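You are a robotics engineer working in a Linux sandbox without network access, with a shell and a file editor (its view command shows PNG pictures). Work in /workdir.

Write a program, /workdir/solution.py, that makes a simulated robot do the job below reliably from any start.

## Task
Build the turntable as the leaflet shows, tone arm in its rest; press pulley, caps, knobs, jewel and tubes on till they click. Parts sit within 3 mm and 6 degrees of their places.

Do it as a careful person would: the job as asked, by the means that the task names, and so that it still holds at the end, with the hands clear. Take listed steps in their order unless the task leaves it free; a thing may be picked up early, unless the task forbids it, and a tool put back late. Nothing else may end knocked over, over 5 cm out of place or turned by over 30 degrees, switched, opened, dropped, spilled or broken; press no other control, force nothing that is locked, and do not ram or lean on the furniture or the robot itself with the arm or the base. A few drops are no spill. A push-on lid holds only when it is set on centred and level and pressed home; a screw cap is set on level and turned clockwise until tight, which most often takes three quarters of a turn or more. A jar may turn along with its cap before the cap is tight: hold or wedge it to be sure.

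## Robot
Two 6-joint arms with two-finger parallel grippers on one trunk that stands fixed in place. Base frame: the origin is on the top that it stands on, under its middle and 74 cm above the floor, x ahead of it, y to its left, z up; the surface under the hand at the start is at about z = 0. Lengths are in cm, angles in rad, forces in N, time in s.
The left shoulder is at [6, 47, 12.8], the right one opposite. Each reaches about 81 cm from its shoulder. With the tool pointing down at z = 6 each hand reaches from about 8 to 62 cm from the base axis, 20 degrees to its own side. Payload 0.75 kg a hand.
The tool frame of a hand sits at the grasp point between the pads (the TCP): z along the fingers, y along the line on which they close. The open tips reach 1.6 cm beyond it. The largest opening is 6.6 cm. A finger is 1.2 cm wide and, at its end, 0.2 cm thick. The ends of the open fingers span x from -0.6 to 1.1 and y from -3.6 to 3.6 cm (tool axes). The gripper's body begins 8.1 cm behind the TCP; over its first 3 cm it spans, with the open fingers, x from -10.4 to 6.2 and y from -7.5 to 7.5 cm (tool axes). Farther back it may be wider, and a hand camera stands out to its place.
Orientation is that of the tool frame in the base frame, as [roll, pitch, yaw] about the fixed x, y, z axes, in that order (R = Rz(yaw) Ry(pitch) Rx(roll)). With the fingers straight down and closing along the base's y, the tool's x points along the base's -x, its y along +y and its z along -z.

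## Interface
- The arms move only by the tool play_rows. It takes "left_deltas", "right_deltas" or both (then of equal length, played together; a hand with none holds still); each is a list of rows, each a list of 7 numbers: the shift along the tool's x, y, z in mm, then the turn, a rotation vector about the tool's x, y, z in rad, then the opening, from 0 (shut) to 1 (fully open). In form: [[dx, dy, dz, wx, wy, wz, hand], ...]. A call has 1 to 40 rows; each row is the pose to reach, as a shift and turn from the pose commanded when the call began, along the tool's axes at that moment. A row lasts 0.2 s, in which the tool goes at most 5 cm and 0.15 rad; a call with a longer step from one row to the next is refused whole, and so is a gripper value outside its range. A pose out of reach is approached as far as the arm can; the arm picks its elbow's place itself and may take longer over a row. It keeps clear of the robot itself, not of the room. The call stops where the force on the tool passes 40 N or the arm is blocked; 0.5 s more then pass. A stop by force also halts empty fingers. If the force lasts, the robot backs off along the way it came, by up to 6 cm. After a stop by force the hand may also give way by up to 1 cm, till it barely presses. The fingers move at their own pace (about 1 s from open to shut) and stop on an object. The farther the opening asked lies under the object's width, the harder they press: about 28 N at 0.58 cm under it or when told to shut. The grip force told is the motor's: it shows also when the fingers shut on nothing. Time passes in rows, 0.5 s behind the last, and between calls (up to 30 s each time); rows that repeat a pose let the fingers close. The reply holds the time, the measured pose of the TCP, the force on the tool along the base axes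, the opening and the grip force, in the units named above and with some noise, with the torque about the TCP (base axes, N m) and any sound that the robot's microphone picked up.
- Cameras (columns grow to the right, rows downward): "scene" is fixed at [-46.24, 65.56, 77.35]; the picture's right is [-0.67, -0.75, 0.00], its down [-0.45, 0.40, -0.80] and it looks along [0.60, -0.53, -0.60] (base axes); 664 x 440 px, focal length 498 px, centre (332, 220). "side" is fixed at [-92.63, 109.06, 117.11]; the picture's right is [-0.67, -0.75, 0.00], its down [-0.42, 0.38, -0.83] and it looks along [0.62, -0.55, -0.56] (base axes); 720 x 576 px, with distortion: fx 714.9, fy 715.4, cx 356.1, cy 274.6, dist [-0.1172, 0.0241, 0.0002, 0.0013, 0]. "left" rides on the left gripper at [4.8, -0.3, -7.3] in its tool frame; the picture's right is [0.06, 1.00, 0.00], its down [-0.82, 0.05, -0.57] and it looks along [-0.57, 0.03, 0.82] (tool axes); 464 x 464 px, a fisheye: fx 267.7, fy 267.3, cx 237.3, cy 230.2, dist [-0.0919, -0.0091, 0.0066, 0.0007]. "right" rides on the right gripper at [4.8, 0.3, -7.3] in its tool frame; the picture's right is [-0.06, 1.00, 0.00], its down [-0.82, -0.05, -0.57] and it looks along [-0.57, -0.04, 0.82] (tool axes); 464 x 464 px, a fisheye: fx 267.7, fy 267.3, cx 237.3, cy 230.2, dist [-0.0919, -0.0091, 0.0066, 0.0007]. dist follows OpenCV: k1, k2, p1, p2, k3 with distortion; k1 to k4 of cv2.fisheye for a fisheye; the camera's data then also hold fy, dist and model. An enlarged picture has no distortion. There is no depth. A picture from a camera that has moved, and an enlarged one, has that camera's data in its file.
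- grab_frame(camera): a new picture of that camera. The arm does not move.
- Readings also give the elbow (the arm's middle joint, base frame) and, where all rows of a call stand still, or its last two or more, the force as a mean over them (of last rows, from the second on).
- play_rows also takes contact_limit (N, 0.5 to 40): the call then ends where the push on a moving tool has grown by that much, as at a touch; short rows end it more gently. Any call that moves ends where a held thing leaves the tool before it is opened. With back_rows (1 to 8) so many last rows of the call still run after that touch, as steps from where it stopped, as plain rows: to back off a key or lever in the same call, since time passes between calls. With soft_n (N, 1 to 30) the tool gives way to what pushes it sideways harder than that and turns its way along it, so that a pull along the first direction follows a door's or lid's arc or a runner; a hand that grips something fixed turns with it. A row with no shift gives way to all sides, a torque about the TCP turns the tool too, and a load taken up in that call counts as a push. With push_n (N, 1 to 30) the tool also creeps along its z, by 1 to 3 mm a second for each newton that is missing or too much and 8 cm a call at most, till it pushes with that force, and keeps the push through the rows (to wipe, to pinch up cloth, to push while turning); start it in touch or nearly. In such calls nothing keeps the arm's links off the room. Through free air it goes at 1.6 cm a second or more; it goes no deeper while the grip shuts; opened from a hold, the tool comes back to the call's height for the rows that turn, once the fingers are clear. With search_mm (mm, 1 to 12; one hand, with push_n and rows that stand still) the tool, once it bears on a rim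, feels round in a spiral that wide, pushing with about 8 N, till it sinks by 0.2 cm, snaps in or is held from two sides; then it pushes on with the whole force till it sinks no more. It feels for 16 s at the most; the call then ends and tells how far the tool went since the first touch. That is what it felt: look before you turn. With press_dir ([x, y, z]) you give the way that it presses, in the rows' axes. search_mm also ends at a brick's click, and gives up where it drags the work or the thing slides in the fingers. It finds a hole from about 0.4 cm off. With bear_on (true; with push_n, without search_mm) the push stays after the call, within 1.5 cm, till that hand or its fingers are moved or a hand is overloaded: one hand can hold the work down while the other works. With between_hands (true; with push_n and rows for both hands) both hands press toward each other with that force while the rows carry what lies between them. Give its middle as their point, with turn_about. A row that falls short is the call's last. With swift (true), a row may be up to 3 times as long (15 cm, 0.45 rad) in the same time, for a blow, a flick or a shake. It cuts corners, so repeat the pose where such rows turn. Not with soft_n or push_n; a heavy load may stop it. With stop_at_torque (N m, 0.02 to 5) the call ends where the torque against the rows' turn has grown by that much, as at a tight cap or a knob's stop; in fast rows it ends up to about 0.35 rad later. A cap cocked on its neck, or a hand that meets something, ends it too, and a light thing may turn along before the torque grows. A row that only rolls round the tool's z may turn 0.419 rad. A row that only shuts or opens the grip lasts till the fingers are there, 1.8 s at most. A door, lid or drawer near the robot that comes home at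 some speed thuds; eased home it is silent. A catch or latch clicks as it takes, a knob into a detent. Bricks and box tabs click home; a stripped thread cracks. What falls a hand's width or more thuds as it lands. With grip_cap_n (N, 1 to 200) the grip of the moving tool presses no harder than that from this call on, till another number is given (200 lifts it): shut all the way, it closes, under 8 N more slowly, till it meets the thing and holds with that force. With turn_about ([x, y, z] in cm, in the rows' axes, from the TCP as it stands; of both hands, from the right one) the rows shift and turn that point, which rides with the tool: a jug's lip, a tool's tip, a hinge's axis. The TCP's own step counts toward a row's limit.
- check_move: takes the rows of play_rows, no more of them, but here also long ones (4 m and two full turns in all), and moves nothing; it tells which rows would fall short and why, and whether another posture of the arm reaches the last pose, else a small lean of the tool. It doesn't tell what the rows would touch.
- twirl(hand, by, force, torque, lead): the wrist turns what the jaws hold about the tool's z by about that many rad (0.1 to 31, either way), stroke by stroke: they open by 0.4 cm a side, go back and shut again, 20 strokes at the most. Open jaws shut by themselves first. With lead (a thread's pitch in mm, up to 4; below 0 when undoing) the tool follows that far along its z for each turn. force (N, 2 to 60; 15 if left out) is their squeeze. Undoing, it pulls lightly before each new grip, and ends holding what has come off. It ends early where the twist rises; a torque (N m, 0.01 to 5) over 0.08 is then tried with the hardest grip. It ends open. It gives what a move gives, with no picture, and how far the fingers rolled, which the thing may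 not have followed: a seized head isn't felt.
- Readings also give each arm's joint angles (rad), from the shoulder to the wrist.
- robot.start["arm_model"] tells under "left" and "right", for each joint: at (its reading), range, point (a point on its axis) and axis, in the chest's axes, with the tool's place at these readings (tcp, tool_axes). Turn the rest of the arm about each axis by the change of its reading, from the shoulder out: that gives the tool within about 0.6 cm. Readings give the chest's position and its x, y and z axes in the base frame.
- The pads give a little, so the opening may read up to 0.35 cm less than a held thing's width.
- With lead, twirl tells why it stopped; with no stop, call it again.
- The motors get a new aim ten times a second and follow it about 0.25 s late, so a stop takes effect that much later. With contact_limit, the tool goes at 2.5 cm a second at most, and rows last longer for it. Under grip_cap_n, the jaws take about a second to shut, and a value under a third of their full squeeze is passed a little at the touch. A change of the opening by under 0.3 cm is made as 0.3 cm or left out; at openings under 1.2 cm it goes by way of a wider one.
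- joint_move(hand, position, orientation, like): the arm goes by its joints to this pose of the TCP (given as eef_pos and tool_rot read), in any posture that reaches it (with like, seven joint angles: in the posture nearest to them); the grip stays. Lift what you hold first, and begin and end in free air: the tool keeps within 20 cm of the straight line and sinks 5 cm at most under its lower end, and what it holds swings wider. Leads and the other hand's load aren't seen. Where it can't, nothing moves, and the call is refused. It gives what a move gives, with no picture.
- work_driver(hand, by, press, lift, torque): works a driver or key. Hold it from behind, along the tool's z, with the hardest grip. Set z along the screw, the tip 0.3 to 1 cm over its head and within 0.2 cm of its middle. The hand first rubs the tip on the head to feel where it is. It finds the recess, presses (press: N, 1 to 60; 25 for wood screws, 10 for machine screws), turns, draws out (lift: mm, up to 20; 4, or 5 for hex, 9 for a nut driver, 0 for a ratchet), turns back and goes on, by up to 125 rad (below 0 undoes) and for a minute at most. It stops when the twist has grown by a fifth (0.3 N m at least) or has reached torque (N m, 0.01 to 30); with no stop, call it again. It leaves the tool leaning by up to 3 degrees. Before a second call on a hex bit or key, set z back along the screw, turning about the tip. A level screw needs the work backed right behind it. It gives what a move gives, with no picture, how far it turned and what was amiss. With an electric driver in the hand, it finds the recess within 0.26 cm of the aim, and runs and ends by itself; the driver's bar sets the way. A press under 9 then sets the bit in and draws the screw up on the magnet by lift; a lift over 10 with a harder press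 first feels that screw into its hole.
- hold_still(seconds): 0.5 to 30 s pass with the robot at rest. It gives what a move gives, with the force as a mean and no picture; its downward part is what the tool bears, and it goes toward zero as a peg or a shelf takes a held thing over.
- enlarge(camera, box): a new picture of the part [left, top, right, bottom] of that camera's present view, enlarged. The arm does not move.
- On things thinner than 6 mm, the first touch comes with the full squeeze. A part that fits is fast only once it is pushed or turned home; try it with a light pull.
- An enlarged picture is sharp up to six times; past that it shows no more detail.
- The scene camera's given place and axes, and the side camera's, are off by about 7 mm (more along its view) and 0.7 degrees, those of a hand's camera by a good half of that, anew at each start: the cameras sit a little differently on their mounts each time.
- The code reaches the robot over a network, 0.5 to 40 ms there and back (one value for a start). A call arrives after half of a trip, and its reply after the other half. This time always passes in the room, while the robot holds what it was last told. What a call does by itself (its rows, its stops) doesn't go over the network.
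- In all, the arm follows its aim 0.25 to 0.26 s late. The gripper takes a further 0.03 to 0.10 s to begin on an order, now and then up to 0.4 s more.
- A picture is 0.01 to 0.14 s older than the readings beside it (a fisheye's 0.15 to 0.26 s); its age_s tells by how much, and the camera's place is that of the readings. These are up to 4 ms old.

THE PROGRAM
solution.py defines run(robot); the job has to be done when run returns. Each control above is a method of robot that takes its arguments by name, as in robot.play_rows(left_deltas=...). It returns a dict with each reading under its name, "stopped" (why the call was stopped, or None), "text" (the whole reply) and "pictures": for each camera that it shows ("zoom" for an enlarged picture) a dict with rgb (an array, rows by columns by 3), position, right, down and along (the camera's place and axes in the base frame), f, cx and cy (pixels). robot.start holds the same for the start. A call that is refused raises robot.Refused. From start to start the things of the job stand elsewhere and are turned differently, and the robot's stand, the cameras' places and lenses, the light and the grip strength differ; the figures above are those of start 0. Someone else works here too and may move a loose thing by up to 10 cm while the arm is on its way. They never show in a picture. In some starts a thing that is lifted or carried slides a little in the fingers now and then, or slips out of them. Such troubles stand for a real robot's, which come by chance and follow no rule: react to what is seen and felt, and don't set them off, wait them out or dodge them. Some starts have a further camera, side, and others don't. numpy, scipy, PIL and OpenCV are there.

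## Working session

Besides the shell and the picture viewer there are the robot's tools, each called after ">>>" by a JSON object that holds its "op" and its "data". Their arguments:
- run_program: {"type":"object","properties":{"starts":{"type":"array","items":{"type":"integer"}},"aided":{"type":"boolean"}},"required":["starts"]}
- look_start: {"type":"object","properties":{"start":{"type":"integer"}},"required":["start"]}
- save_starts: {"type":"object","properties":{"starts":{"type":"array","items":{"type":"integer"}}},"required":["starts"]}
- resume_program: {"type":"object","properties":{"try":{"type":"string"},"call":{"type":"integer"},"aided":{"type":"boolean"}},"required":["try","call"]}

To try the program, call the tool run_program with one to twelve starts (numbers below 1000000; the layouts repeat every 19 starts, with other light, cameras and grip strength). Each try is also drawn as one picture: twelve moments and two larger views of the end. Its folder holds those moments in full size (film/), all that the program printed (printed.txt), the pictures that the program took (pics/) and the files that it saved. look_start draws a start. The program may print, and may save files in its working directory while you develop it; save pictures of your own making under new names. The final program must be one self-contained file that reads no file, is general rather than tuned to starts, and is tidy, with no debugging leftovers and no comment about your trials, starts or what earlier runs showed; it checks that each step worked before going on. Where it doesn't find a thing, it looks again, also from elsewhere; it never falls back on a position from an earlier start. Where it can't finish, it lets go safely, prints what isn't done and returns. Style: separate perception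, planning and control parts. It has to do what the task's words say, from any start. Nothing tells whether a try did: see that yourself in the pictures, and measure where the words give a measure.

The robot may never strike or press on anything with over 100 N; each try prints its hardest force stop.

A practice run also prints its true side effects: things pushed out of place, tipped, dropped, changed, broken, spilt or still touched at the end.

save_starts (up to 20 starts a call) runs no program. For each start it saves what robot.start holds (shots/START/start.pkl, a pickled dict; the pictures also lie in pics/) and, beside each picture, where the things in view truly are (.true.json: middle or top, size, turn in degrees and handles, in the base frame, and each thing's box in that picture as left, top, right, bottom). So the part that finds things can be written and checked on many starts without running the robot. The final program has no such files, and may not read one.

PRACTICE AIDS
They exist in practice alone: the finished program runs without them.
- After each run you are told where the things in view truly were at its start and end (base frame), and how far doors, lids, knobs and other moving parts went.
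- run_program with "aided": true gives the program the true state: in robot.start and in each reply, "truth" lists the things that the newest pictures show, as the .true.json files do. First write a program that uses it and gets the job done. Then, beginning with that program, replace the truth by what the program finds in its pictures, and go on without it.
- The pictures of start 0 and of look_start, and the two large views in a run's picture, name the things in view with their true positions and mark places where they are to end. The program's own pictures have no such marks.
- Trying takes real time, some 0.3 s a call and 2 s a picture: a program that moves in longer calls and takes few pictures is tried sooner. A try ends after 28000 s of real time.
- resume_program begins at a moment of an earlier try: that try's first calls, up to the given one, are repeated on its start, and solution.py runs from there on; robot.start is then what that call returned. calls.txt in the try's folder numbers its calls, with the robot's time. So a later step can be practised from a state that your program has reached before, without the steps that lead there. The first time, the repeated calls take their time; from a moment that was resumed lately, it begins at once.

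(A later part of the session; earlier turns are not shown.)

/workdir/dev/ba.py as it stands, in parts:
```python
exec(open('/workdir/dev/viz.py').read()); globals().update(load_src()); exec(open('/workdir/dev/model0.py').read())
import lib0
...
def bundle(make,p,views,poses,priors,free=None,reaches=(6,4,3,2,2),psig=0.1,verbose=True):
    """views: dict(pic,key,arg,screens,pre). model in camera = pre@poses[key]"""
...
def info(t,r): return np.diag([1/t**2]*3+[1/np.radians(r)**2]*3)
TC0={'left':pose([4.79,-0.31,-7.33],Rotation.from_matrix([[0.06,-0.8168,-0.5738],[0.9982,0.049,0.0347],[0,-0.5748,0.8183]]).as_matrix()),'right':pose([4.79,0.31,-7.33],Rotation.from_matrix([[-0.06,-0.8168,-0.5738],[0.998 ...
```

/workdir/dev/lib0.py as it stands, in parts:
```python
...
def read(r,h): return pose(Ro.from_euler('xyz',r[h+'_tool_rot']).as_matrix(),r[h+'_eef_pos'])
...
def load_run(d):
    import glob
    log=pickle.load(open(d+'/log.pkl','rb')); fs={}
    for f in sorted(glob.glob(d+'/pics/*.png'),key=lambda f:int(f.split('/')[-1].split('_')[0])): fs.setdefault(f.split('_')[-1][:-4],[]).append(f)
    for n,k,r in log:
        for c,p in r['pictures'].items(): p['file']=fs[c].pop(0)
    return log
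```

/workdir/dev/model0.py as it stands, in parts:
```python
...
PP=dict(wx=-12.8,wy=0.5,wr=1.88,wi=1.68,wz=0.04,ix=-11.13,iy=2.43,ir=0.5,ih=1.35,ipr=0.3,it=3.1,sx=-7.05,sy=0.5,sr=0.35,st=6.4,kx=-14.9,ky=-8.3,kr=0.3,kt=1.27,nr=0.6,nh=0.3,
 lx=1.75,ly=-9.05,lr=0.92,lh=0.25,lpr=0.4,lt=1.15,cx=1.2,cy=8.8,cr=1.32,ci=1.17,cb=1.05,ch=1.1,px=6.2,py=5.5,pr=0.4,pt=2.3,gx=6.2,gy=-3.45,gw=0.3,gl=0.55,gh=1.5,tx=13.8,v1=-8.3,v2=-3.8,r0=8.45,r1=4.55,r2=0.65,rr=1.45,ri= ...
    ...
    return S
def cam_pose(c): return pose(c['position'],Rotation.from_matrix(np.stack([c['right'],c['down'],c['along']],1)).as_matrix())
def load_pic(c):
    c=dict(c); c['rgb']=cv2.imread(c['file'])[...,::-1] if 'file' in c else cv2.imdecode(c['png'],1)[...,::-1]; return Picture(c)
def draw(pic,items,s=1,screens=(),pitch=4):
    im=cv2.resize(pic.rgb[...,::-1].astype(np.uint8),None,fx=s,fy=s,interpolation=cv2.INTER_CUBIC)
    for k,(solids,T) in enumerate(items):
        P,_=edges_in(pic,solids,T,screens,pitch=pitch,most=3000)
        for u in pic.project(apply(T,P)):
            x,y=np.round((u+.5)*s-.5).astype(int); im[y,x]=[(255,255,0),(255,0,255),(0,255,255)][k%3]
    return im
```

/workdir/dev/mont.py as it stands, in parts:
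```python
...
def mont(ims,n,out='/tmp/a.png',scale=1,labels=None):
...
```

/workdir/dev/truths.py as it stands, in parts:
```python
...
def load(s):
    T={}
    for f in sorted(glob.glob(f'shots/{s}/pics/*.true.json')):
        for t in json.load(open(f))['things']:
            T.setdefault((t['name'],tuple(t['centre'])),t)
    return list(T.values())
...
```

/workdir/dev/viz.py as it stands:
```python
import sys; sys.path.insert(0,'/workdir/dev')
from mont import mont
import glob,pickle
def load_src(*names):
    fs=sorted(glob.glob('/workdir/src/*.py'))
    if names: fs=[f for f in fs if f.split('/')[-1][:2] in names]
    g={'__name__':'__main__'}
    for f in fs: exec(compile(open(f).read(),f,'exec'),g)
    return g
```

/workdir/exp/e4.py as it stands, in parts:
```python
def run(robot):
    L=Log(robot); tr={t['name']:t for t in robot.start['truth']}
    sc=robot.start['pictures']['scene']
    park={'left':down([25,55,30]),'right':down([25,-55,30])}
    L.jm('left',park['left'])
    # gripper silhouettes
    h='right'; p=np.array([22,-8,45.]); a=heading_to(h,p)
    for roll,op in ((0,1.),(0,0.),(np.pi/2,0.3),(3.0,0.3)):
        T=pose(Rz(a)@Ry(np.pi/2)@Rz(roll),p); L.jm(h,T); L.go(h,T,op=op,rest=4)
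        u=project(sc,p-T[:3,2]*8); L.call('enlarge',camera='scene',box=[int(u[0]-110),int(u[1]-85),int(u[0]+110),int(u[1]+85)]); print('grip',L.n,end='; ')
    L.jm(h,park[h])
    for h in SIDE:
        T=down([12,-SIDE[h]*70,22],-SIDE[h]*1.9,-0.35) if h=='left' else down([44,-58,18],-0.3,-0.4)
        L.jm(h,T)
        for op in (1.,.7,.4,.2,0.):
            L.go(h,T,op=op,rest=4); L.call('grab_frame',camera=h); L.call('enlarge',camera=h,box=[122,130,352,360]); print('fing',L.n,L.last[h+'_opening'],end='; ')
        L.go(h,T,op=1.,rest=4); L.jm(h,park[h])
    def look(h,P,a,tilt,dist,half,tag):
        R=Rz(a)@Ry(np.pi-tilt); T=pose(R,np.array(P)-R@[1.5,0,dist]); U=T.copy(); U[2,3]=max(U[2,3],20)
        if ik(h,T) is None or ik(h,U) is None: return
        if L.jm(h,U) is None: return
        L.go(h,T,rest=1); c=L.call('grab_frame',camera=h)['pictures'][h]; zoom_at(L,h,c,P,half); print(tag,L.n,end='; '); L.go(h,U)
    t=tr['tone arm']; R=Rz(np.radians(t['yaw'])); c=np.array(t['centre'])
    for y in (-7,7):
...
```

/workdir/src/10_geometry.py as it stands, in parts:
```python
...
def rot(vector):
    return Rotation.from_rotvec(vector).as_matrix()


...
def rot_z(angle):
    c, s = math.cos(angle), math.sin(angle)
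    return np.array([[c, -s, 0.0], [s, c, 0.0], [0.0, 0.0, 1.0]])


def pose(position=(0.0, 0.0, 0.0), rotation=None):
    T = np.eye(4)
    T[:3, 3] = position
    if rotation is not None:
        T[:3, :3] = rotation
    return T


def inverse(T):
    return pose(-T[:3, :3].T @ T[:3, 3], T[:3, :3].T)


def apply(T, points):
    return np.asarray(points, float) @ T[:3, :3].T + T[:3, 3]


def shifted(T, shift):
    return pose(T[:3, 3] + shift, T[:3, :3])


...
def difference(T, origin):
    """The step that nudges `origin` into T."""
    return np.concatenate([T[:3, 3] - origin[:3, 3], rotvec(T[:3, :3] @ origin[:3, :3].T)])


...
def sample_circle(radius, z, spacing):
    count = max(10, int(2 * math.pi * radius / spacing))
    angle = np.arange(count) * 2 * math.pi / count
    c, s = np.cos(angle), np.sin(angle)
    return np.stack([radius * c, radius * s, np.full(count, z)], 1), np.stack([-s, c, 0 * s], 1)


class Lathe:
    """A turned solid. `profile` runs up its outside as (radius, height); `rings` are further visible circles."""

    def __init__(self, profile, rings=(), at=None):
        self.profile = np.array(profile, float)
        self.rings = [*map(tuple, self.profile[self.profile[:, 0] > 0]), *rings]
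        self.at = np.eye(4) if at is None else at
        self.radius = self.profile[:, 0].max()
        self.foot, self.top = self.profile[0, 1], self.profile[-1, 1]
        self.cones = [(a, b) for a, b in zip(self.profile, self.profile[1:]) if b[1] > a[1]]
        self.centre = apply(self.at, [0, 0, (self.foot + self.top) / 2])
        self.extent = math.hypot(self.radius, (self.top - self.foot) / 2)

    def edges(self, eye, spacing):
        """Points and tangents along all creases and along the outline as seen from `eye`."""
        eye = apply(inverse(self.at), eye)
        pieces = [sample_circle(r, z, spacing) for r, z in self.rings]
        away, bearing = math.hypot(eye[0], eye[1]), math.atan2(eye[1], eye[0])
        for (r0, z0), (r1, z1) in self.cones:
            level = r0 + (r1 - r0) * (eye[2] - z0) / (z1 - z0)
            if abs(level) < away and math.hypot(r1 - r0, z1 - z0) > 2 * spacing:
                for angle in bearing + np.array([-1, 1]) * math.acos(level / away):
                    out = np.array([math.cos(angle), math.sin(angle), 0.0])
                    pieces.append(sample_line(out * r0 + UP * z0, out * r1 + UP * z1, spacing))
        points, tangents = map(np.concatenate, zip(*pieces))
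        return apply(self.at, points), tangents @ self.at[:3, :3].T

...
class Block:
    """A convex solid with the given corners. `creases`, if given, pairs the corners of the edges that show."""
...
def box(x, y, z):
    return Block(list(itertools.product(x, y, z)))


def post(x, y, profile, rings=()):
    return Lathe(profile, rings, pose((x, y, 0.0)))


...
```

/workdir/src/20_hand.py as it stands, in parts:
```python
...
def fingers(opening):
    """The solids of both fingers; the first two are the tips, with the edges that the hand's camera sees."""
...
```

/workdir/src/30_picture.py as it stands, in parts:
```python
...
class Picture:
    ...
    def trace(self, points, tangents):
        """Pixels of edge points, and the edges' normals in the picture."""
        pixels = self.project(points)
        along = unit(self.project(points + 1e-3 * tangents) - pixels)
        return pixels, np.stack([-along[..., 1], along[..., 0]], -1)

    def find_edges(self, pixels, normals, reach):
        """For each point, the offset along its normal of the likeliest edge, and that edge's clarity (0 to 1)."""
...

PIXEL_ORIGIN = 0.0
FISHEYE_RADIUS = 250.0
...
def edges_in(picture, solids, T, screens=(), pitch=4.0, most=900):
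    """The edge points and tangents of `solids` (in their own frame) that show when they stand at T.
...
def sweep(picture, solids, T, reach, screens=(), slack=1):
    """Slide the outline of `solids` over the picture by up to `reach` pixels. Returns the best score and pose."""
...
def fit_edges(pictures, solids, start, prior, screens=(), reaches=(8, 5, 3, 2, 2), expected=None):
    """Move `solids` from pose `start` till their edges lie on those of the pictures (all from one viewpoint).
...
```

View /tmp/a.png

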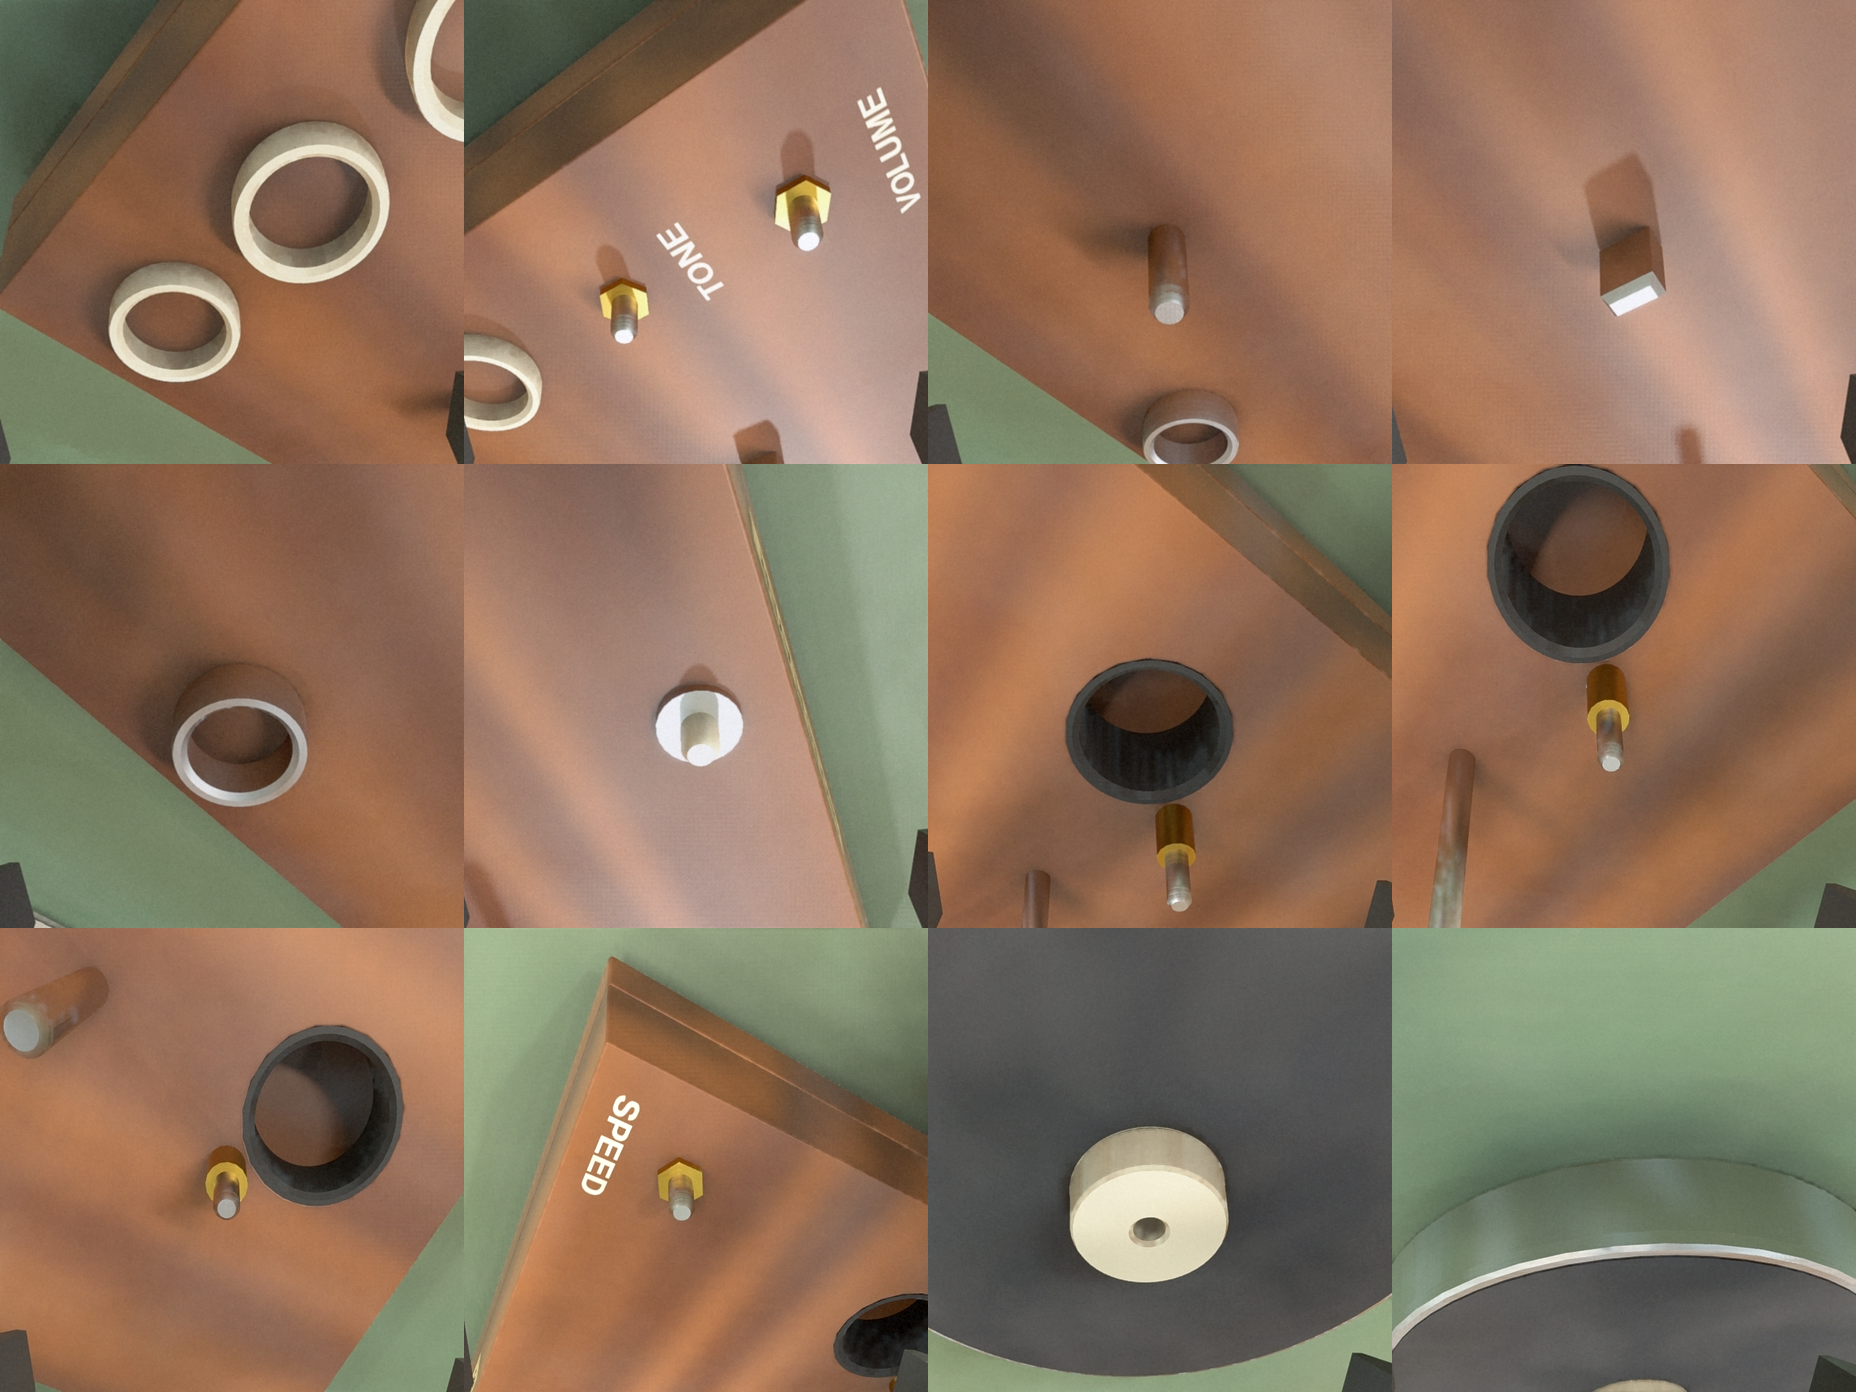

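```bash
cd /workdir; python3 - <<'E'
s=open('src/10_geometry.py').read()
s=s.replace('''`profile` runs up its outside as (radius, height); `rings` are further visible circles."""

    def __init__(self, profile, rings=(), at=None):''','''`profile` runs up its outside as (radius, height).

    `rings` are the circles that show on it, if other than the profile's corners.
    """

    def __init__(self, profile, rings=None, at=None):''')
s=s.replace("self.rings = [*map(tuple, self.profile[self.profile[:, 0] > 0]), *rings]","self.rings = list(profile if rings is None else rings)")
s=s.replace("def post(x, y, profile, rings=()):","def post(x, y, profile, rings=None):")
s=s.replace("""        pieces = [sample_circle(r, z, spacing) for r, z in self.rings]
""","""        pieces = [(np.zeros((0, 3)),) * 2] + [sample_circle(r, z, spacing) for r, z in self.rings]
""")
open('src/10_geometry.py','w').write(s)
s=open('dev/model0.py').read()
a=s.index('PP=');b=s.index('def cam_pose')
s=s[:a]+'''PP=dict(wx=-12.8,wy=0.5,wr=1.88,wz=0.02,ix=-11.13,iy=2.43,ir=0.5,ih=1.35,ipr=0.3,it=3.1,itr=.2,sx=-7.05,sy=0.5,sr=0.35,st=6.4,str=.25,kx=-14.9,ky=-8.3,kr=0.3,ktr=.2,kt=1.27,nr=0.6,nh=0.3,
 lx=1.75,ly=-9.05,lr=0.9,lh=0.25,lpr=0.4,ltr=.28,lt=1.15,cx=1.2,cy=8.8,cr=1.32,ci=1.05,cc=0.95,ch=1.1,px=6.2,py=5.5,pr=0.4,ptr=.28,pt=2.3,gx=6.2,gy=-3.45,gw=0.3,gl=0.6,gh=1.5,gw2=.17,gl2=.47,gt=1.65,tx=13.8,v1=-8.3,v2=-3.8,r0=8.45,r1=4.55,r2=0.65,rr=1.45,ri=1.1,rc=.65,rh=0.8,bot=-3.8,L=17.0,W=11.0,cham=.2)
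def plinth0(p,arg=None):
    globals().update({'_'+k:v for k,v in p.items()})
    def pin(x,y,r,z0,tr,t): return post(x,y,[(r,z0),(r,t-_cham),(tr,t)],[(r,z0),(tr,t)])
    def nut(x,y): return Block([(x+_nr*np.cos(a),y+_nr*np.sin(a),z) for a in np.arange(6)*np.pi/3+np.pi/6 for z in (0,_nh)])
    S=[box((-_L,_L),(-_W,_W),(_bot,0)),
     post(_wx,_wy,[(_wr,-.1),(_wr,_wz)],[(_wr,_wz+.003)]),
     post(_ix,_iy,[(_ir,0),(_ir,_ih)]),pin(_ix,_iy,_ipr,_ih,_itr,_it),
     pin(_sx,_sy,_sr,0,_str,_st),
     post(_lx,_ly,[(_lr,0),(_lr,_lh)],[(_lr,_lh)]),pin(_lx,_ly,_lpr,_lh,_ltr,_lt),
     post(_cx,_cy,[(_cr,0),(_cr,_cc-.01)],[(_cr,0),(_cr,_ch),(_ci,_cc)]),
     pin(_px,_py,_pr,0,_ptr,_pt),
     Block([(_gx+a*w,_gy+b*l,z) for w,l,z in ((_gw,_gl,0),(_gw,_gl,_gh),(_gw2,_gl2,_gt)) for a in (-1,1) for b in (-1,1)])]
    for x,y in ((_kx,_ky),(_tx,_v1),(_tx,_v2)): S+=[nut(x,y),pin(x,y,_kr,_nh,_ktr,_kt)]
    for y in (_r0,_r1,_r2): S.append(post(_tx,y,[(_rr,0),(_rr,_rc-.01)],[(_rr,0),(_rr,_rh),(_ri,_rc)]))
    return S
'''+s[b:]
open('dev/model0.py','w').write(s)
E
cat > /tmp/p.py <<'E'
exec(open('/workdir/dev/ba.py').read())
TC={h:shifted(TC0[h],d) for h,d in (('left',[-.14,.106,-.121]),('right',[-.06,-.005,-.122]))}
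S=plinth0(PP); views=[];poses={}
log=lib0.load_run('runs/008_start1'); t=log[0][2]['truth'][0]; W=pose([*t['centre'][:2],4.5],rot_z(np.radians(t['yaw'])))
for i,(n,k,r) in enumerate(log):
    if n=='grab_frame' and 90<r['n']<186:
        h=k['camera']; c=r['pictures'][h]; p=load_pic(c); z=load_pic(log[i+1][2]['pictures']['zoom']); T=inverse(cam_pose(c))@W; sc=[(fingers(6.6)+HAND_BODY[:1],inverse(TC[h]))]
        best=max((sweep(p,S,pose(rotation=rot_z(a))@T,35,sc,slack=2) for a in np.radians([-4,-2,0,2,4])),key=lambda x:x[0])
        f=fit_edges([p],S,best[1],info(2,10),sc,reaches=(14,10,7,5,3,2,2)); f2=fit_edges([p,z],S,f.pose,info(2,10),sc,reaches=(5,3,2,2))
        poses[i]=f2.pose; views+=[dict(pic=p,key=i,screens=sc),dict(pic=z,key=i,screens=sc)]; print('%.2f %.2f'%(f.support,f2.support),end='; ')
print()
O=pickle.load(open('/tmp/cal_1.pkl','rb'))
for i in list(range(0,40,4))+list(range(77,117,4)):
    o=O[i]; poses[1000+i]=o['fit']; views.append(dict(pic=load_pic(o['c']),key=1000+i,screens=[(fingers(6.6)+HAND_BODY[:1],inverse(TC[o['h']]))]))
for s,d in ((3,pose([-1.468,.846,.796],rot([.014,.007,.016]))),(1,pose([-.284,1.223,-.065],rot([.003,.003,-.001])))):
    lg=lib0.load_run(f'runs/005_start{s}'); t=lg[0][2]['truth'][0]; Z=[r['pictures']['zoom'] for n,k,r in lg if n=='enlarge']
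    poses[-s]=inverse(cam_pose(Z[0]))@pose([*t['centre'][:2],4],rot_z(np.radians(t['yaw'])))@d; views+=[dict(pic=load_pic(z),key=-s) for z in Z]
p,poses=bundle(plinth0,PP,views,poses,{k:info(2,10) for k in poses},free=[k for k in PP if k not in('L',)],reaches=(5,4,3,2.5,2,2))
pickle.dump((p,poses),open('/tmp/plinth.pkl','wb'))
S=plinth0(p)
# pixel origin
for kind in (True,False):
    A=[];b=[]
    for v in views:
        if (v['pic'].fisheye is not None)==kind and 0<v['key']<1000:
            T=poses[v['key']]; P,Tn=edges_in(v['pic'],S,T,v['screens']); u,nr=v['pic'].trace(apply(T,P),Tn@T[:3,:3].T); off,cl=v['pic'].find_edges(u,nr,2); w=cl/(1+off**2); A.append(nr*w[:,None]); b.append(off*w)
    print('fisheye' if kind else 'zoom',np.linalg.lstsq(np.vstack(A),np.concatenate(b),rcond=None)[0])
mont([draw(v['pic'],[(S,poses[v['key']])],1.4,pitch=3,screens=v['screens']) for v in (views[1],views[5],views[17],views[27],views[26],views[13])],3)
E
time python3 /tmp/p.py
```

```text
0.62 0.48; 0.68 0.56; 0.55 0.46; 0.62 0.53; 0.62 0.60; 0.60 0.49; 0.64 0.55; 0.57 0.50; 0.64 0.65; 0.51 0.51; 0.54 0.54; 0.53 0.42; 0.59 0.44; 0.54 0.45; 0.56 0.43; 0.55 0.52; 0.61 0.53; 0.48 0.47; 0.50 0.51; 
wx=-12.811(3) wy=0.516(5) wr=1.968(2) wz=0.018(6) ix=-11.135(4) iy=2.470(5) ir=0.495(2) ih=1.407(8) ipr=0.298(2) it=3.009(9) itr=0.201(3) sx=-6.997(4) sy=0.531(5) sr=0.360(1) st=6.310(14) str=0.240(4) kx=-14.904(6) ky=-8.293(6) kr=0.300(3) ktr=0.201(3) kt=1.205(9) nr=0.605(2) nh=0.214(7) lx=1.812(6) ly=-8.995(5) lr=0.905(2) lh=0.233(9) lpr=0.400(3) ltr=0.285(4) lt=1.036(11) cx=1.210(4) cy=8.813(5) cr=1.324(2) ci=1.037(2) cc=0.892(7) ch=1.011(6) px=6.215(6) py=5.523(7) pr=0.400(3) ptr=0.280(4) pt=2.200(14) gx=6.213(5) gy=-3.484(7) gw=0.303(3) gl=0.602(3) gh=1.416(11) gw2=0.176(3) gl2=0.475(6) gt=1.624(11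) tx=13.818(2) v1=-8.182(6) v2=-3.774(6) r0=8.519(4) r1=4.620(4) r2=0.720(4) rr=1.428(1) ri=1.140(1) rc=0.583(5) rh=0.706(4) bot=-3.723(6) W=10.983(3) cham=0.219(24)
fisheye [-0.155 -0.175]
zoom [0.025 0.046]
real	0m16.988s
user	0m17.594s
sys	0m0.484s
```

View /tmp/a.png

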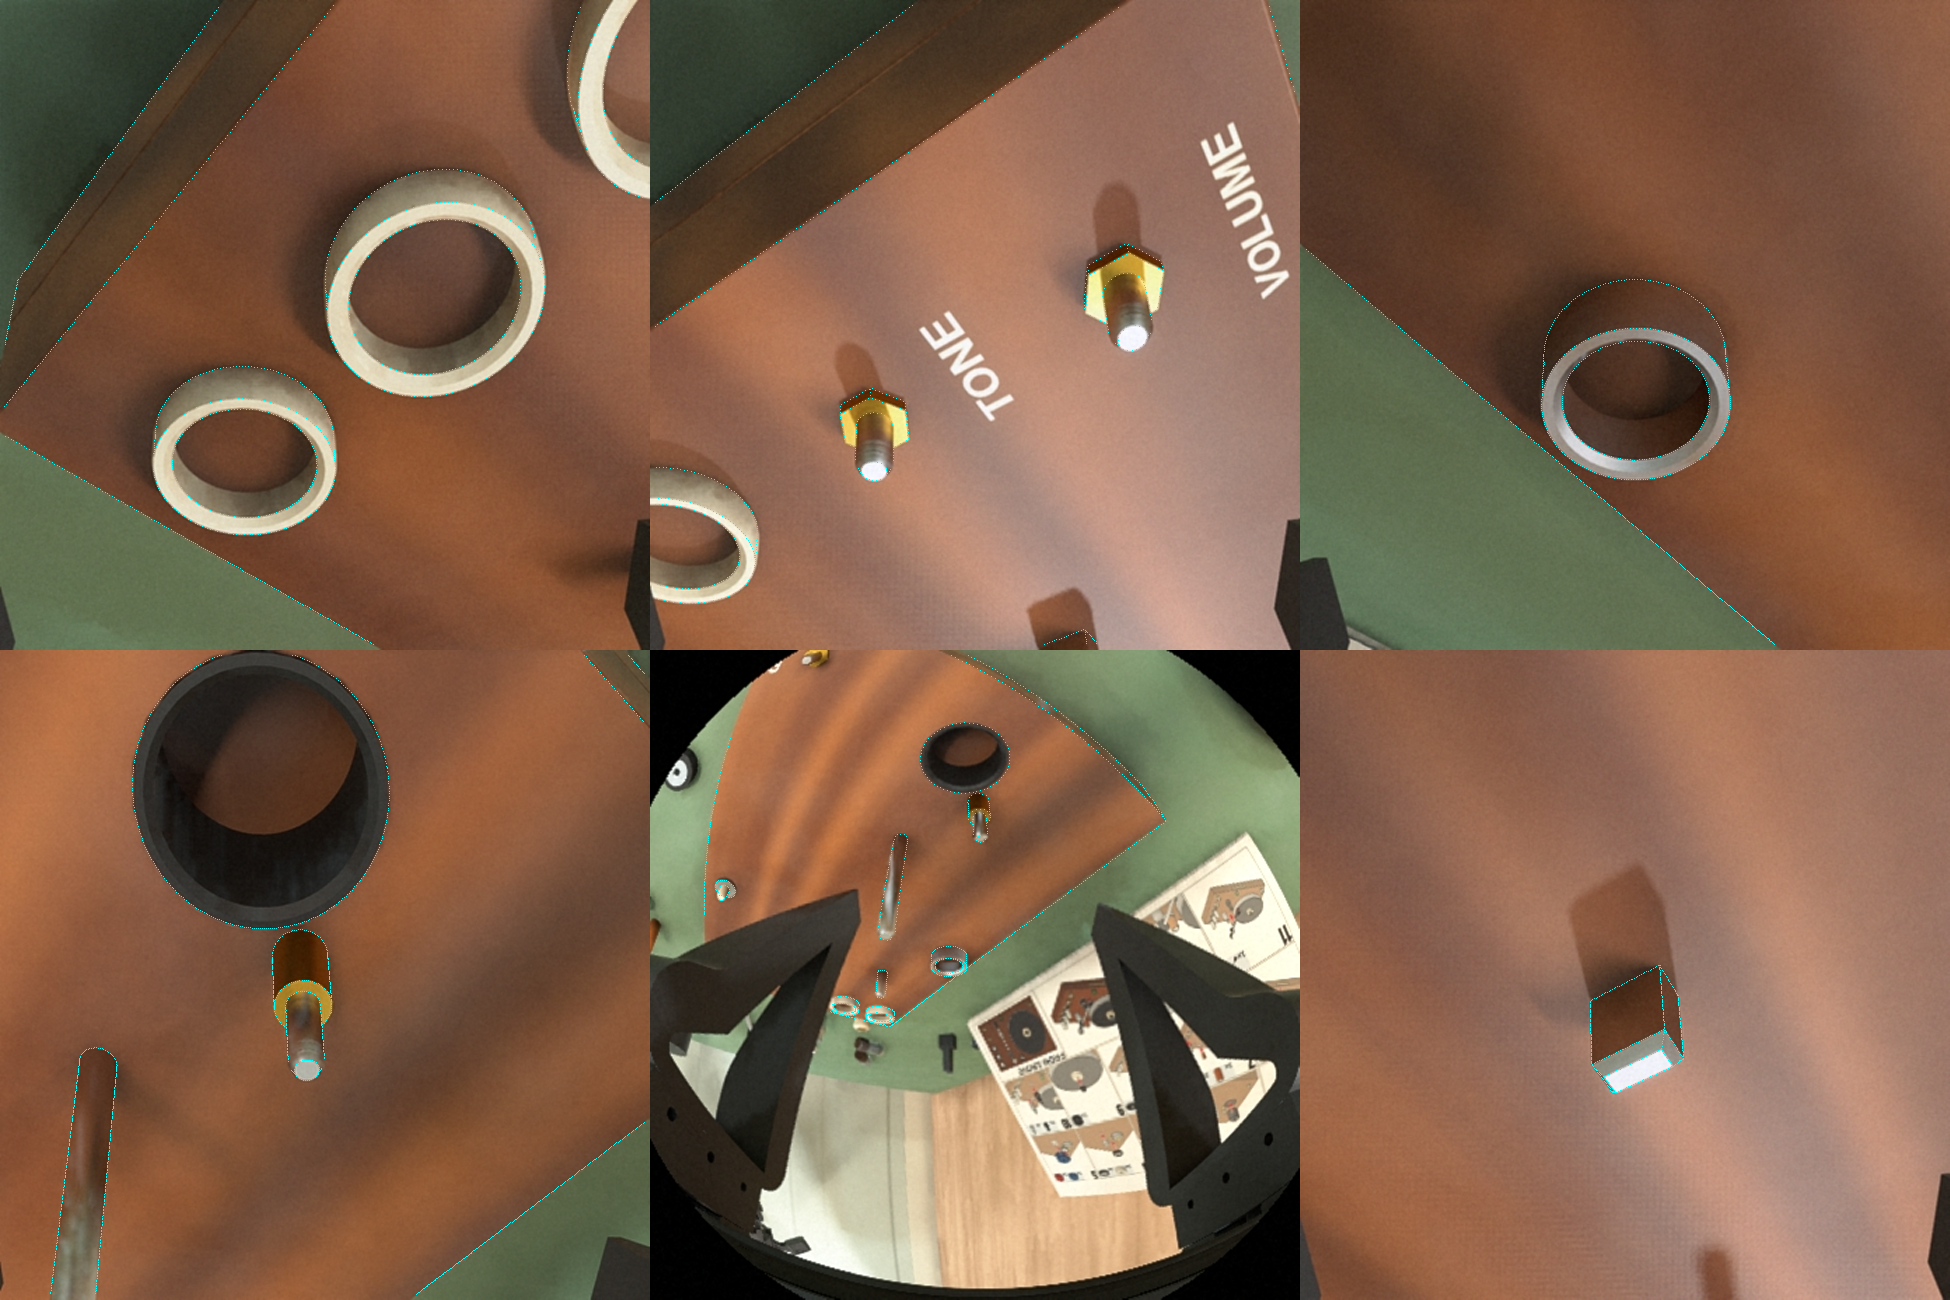

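```bash
cd /workdir; sed -i 's/^PIXEL_ORIGIN = 0.0/PIXEL_ORIGIN = -0.5/' src/30_picture.py; python3 /tmp/p.py | tail -3
cat > /tmp/t2.py <<'E'
exec(open('/workdir/dev/ba.py').read())
S=plinth0(pickle.load(open('/tmp/plinth.pkl','rb'))[0])
for s in (1,14):
  O=pickle.load(open(f'/tmp/cal_{s}.pkl','rb')); TC={}
  for h in TC0:
    o=[o for o in O if o['h']==h][0]; pic=load_pic(o['c']); F=fingers(6.6)[:2]; T=inverse(TC0[h]); T=shifted(T,sweep(pic,F,T,20,slack=2)[1][:3,3]-T[:3,3]); f=fit_edges([pic],F,T,info(.4,.3),reaches=(10,8,5,3,2,2),expected=inverse(TC0[h])); TC[h]=inverse(f.pose); print(s,h,difference(TC[h],TC0[h]),f.support)
  for o in O:
    p=load_pic(o['c']); sc=[(fingers(6.6)+HAND_BODY[:1],inverse(TC[o['h']]))]; T=inverse(cam_pose(o['c']))@o['W']
    best=max((sweep(p,S,pose(rotation=rot_z(a))@T,35,sc,slack=2) for a in np.radians([-4,-2,0,2,4])),key=lambda x:x[0])
    f=max((fit_edges([p],S,T,info(2,10),sc,reaches=(10,7,5,3,2,2)) for T in (best[1],o['fit'])),key=lambda f:f.support)
    o.update(fit=f.pose,info=f.information,sup=f.support,TC=TC[o['h']])
  pickle.dump(O,open(f'/tmp/cal2_{s}.pkl','wb')); print(np.sort([o['sup'] for o in O])[:8])
E
python3 /tmp/t2.py
```

```text
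wx=-12.810(3) wy=0.511(5) wr=1.968(2) wz=0.018(6) ix=-11.131(3) iy=2.465(5) ir=0.496(2) ih=1.409(8) ipr=0.298(2) it=3.013(9) itr=0.201(3) sx=-6.991(4) sy=0.522(5) sr=0.361(1) st=6.325(13) str=0.240(4) kx=-14.907(5) ky=-8.291(6) kr=0.300(3) ktr=0.201(3) kt=1.203(9) nr=0.605(2) nh=0.213(7) lx=1.814(6) ly=-8.997(5) lr=0.904(2) lh=0.235(9) lpr=0.399(3) ltr=0.284(4) lt=1.039(11) cx=1.211(4) cy=8.814(5) cr=1.325(2) ci=1.037(2) cc=0.890(7) ch=1.008(6) px=6.214(6) py=5.522(7) pr=0.401(3) ptr=0.281(4) pt=2.200(14) gx=6.215(5) gy=-3.486(7) gw=0.304(3) gl=0.603(3) gh=1.415(10) gw2=0.176(3) gl2=0.475(6) gt=1.624(10) tx=13.817(2) v1=-8.181(5) v2=-3.776(6) r0=8.521(4) r1=4.622(4) r2=0.723(4) rr=1.428(1) ri=1.140(1) rc=0.580(4) rh=0.703(4) bot=-3.726(6) W=10.983(3) cham=0.224(24)
fisheye [-0.049 -0.079]
zoom [0.012 0.029]
1 left [-0.146  0.174 -0.088  0.001 -0.    -0.003] 0.7409609278320938
1 right [-0.044 -0.052 -0.045 -0.001 -0.001  0.002] 0.7449435764657789
[0.442 0.463 0.464 0.464 0.475 0.483 0.487 0.488]
14 left [-0.195 -0.215  0.146  0.001 -0.    -0.003] 0.8388549621843037
14 right [-0.051 -0.116 -0.106 -0.001 -0.001  0.002] 0.8703860448371724
[0.459 0.461 0.475 0.485 0.5   0.501 0.502 0.504]
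```

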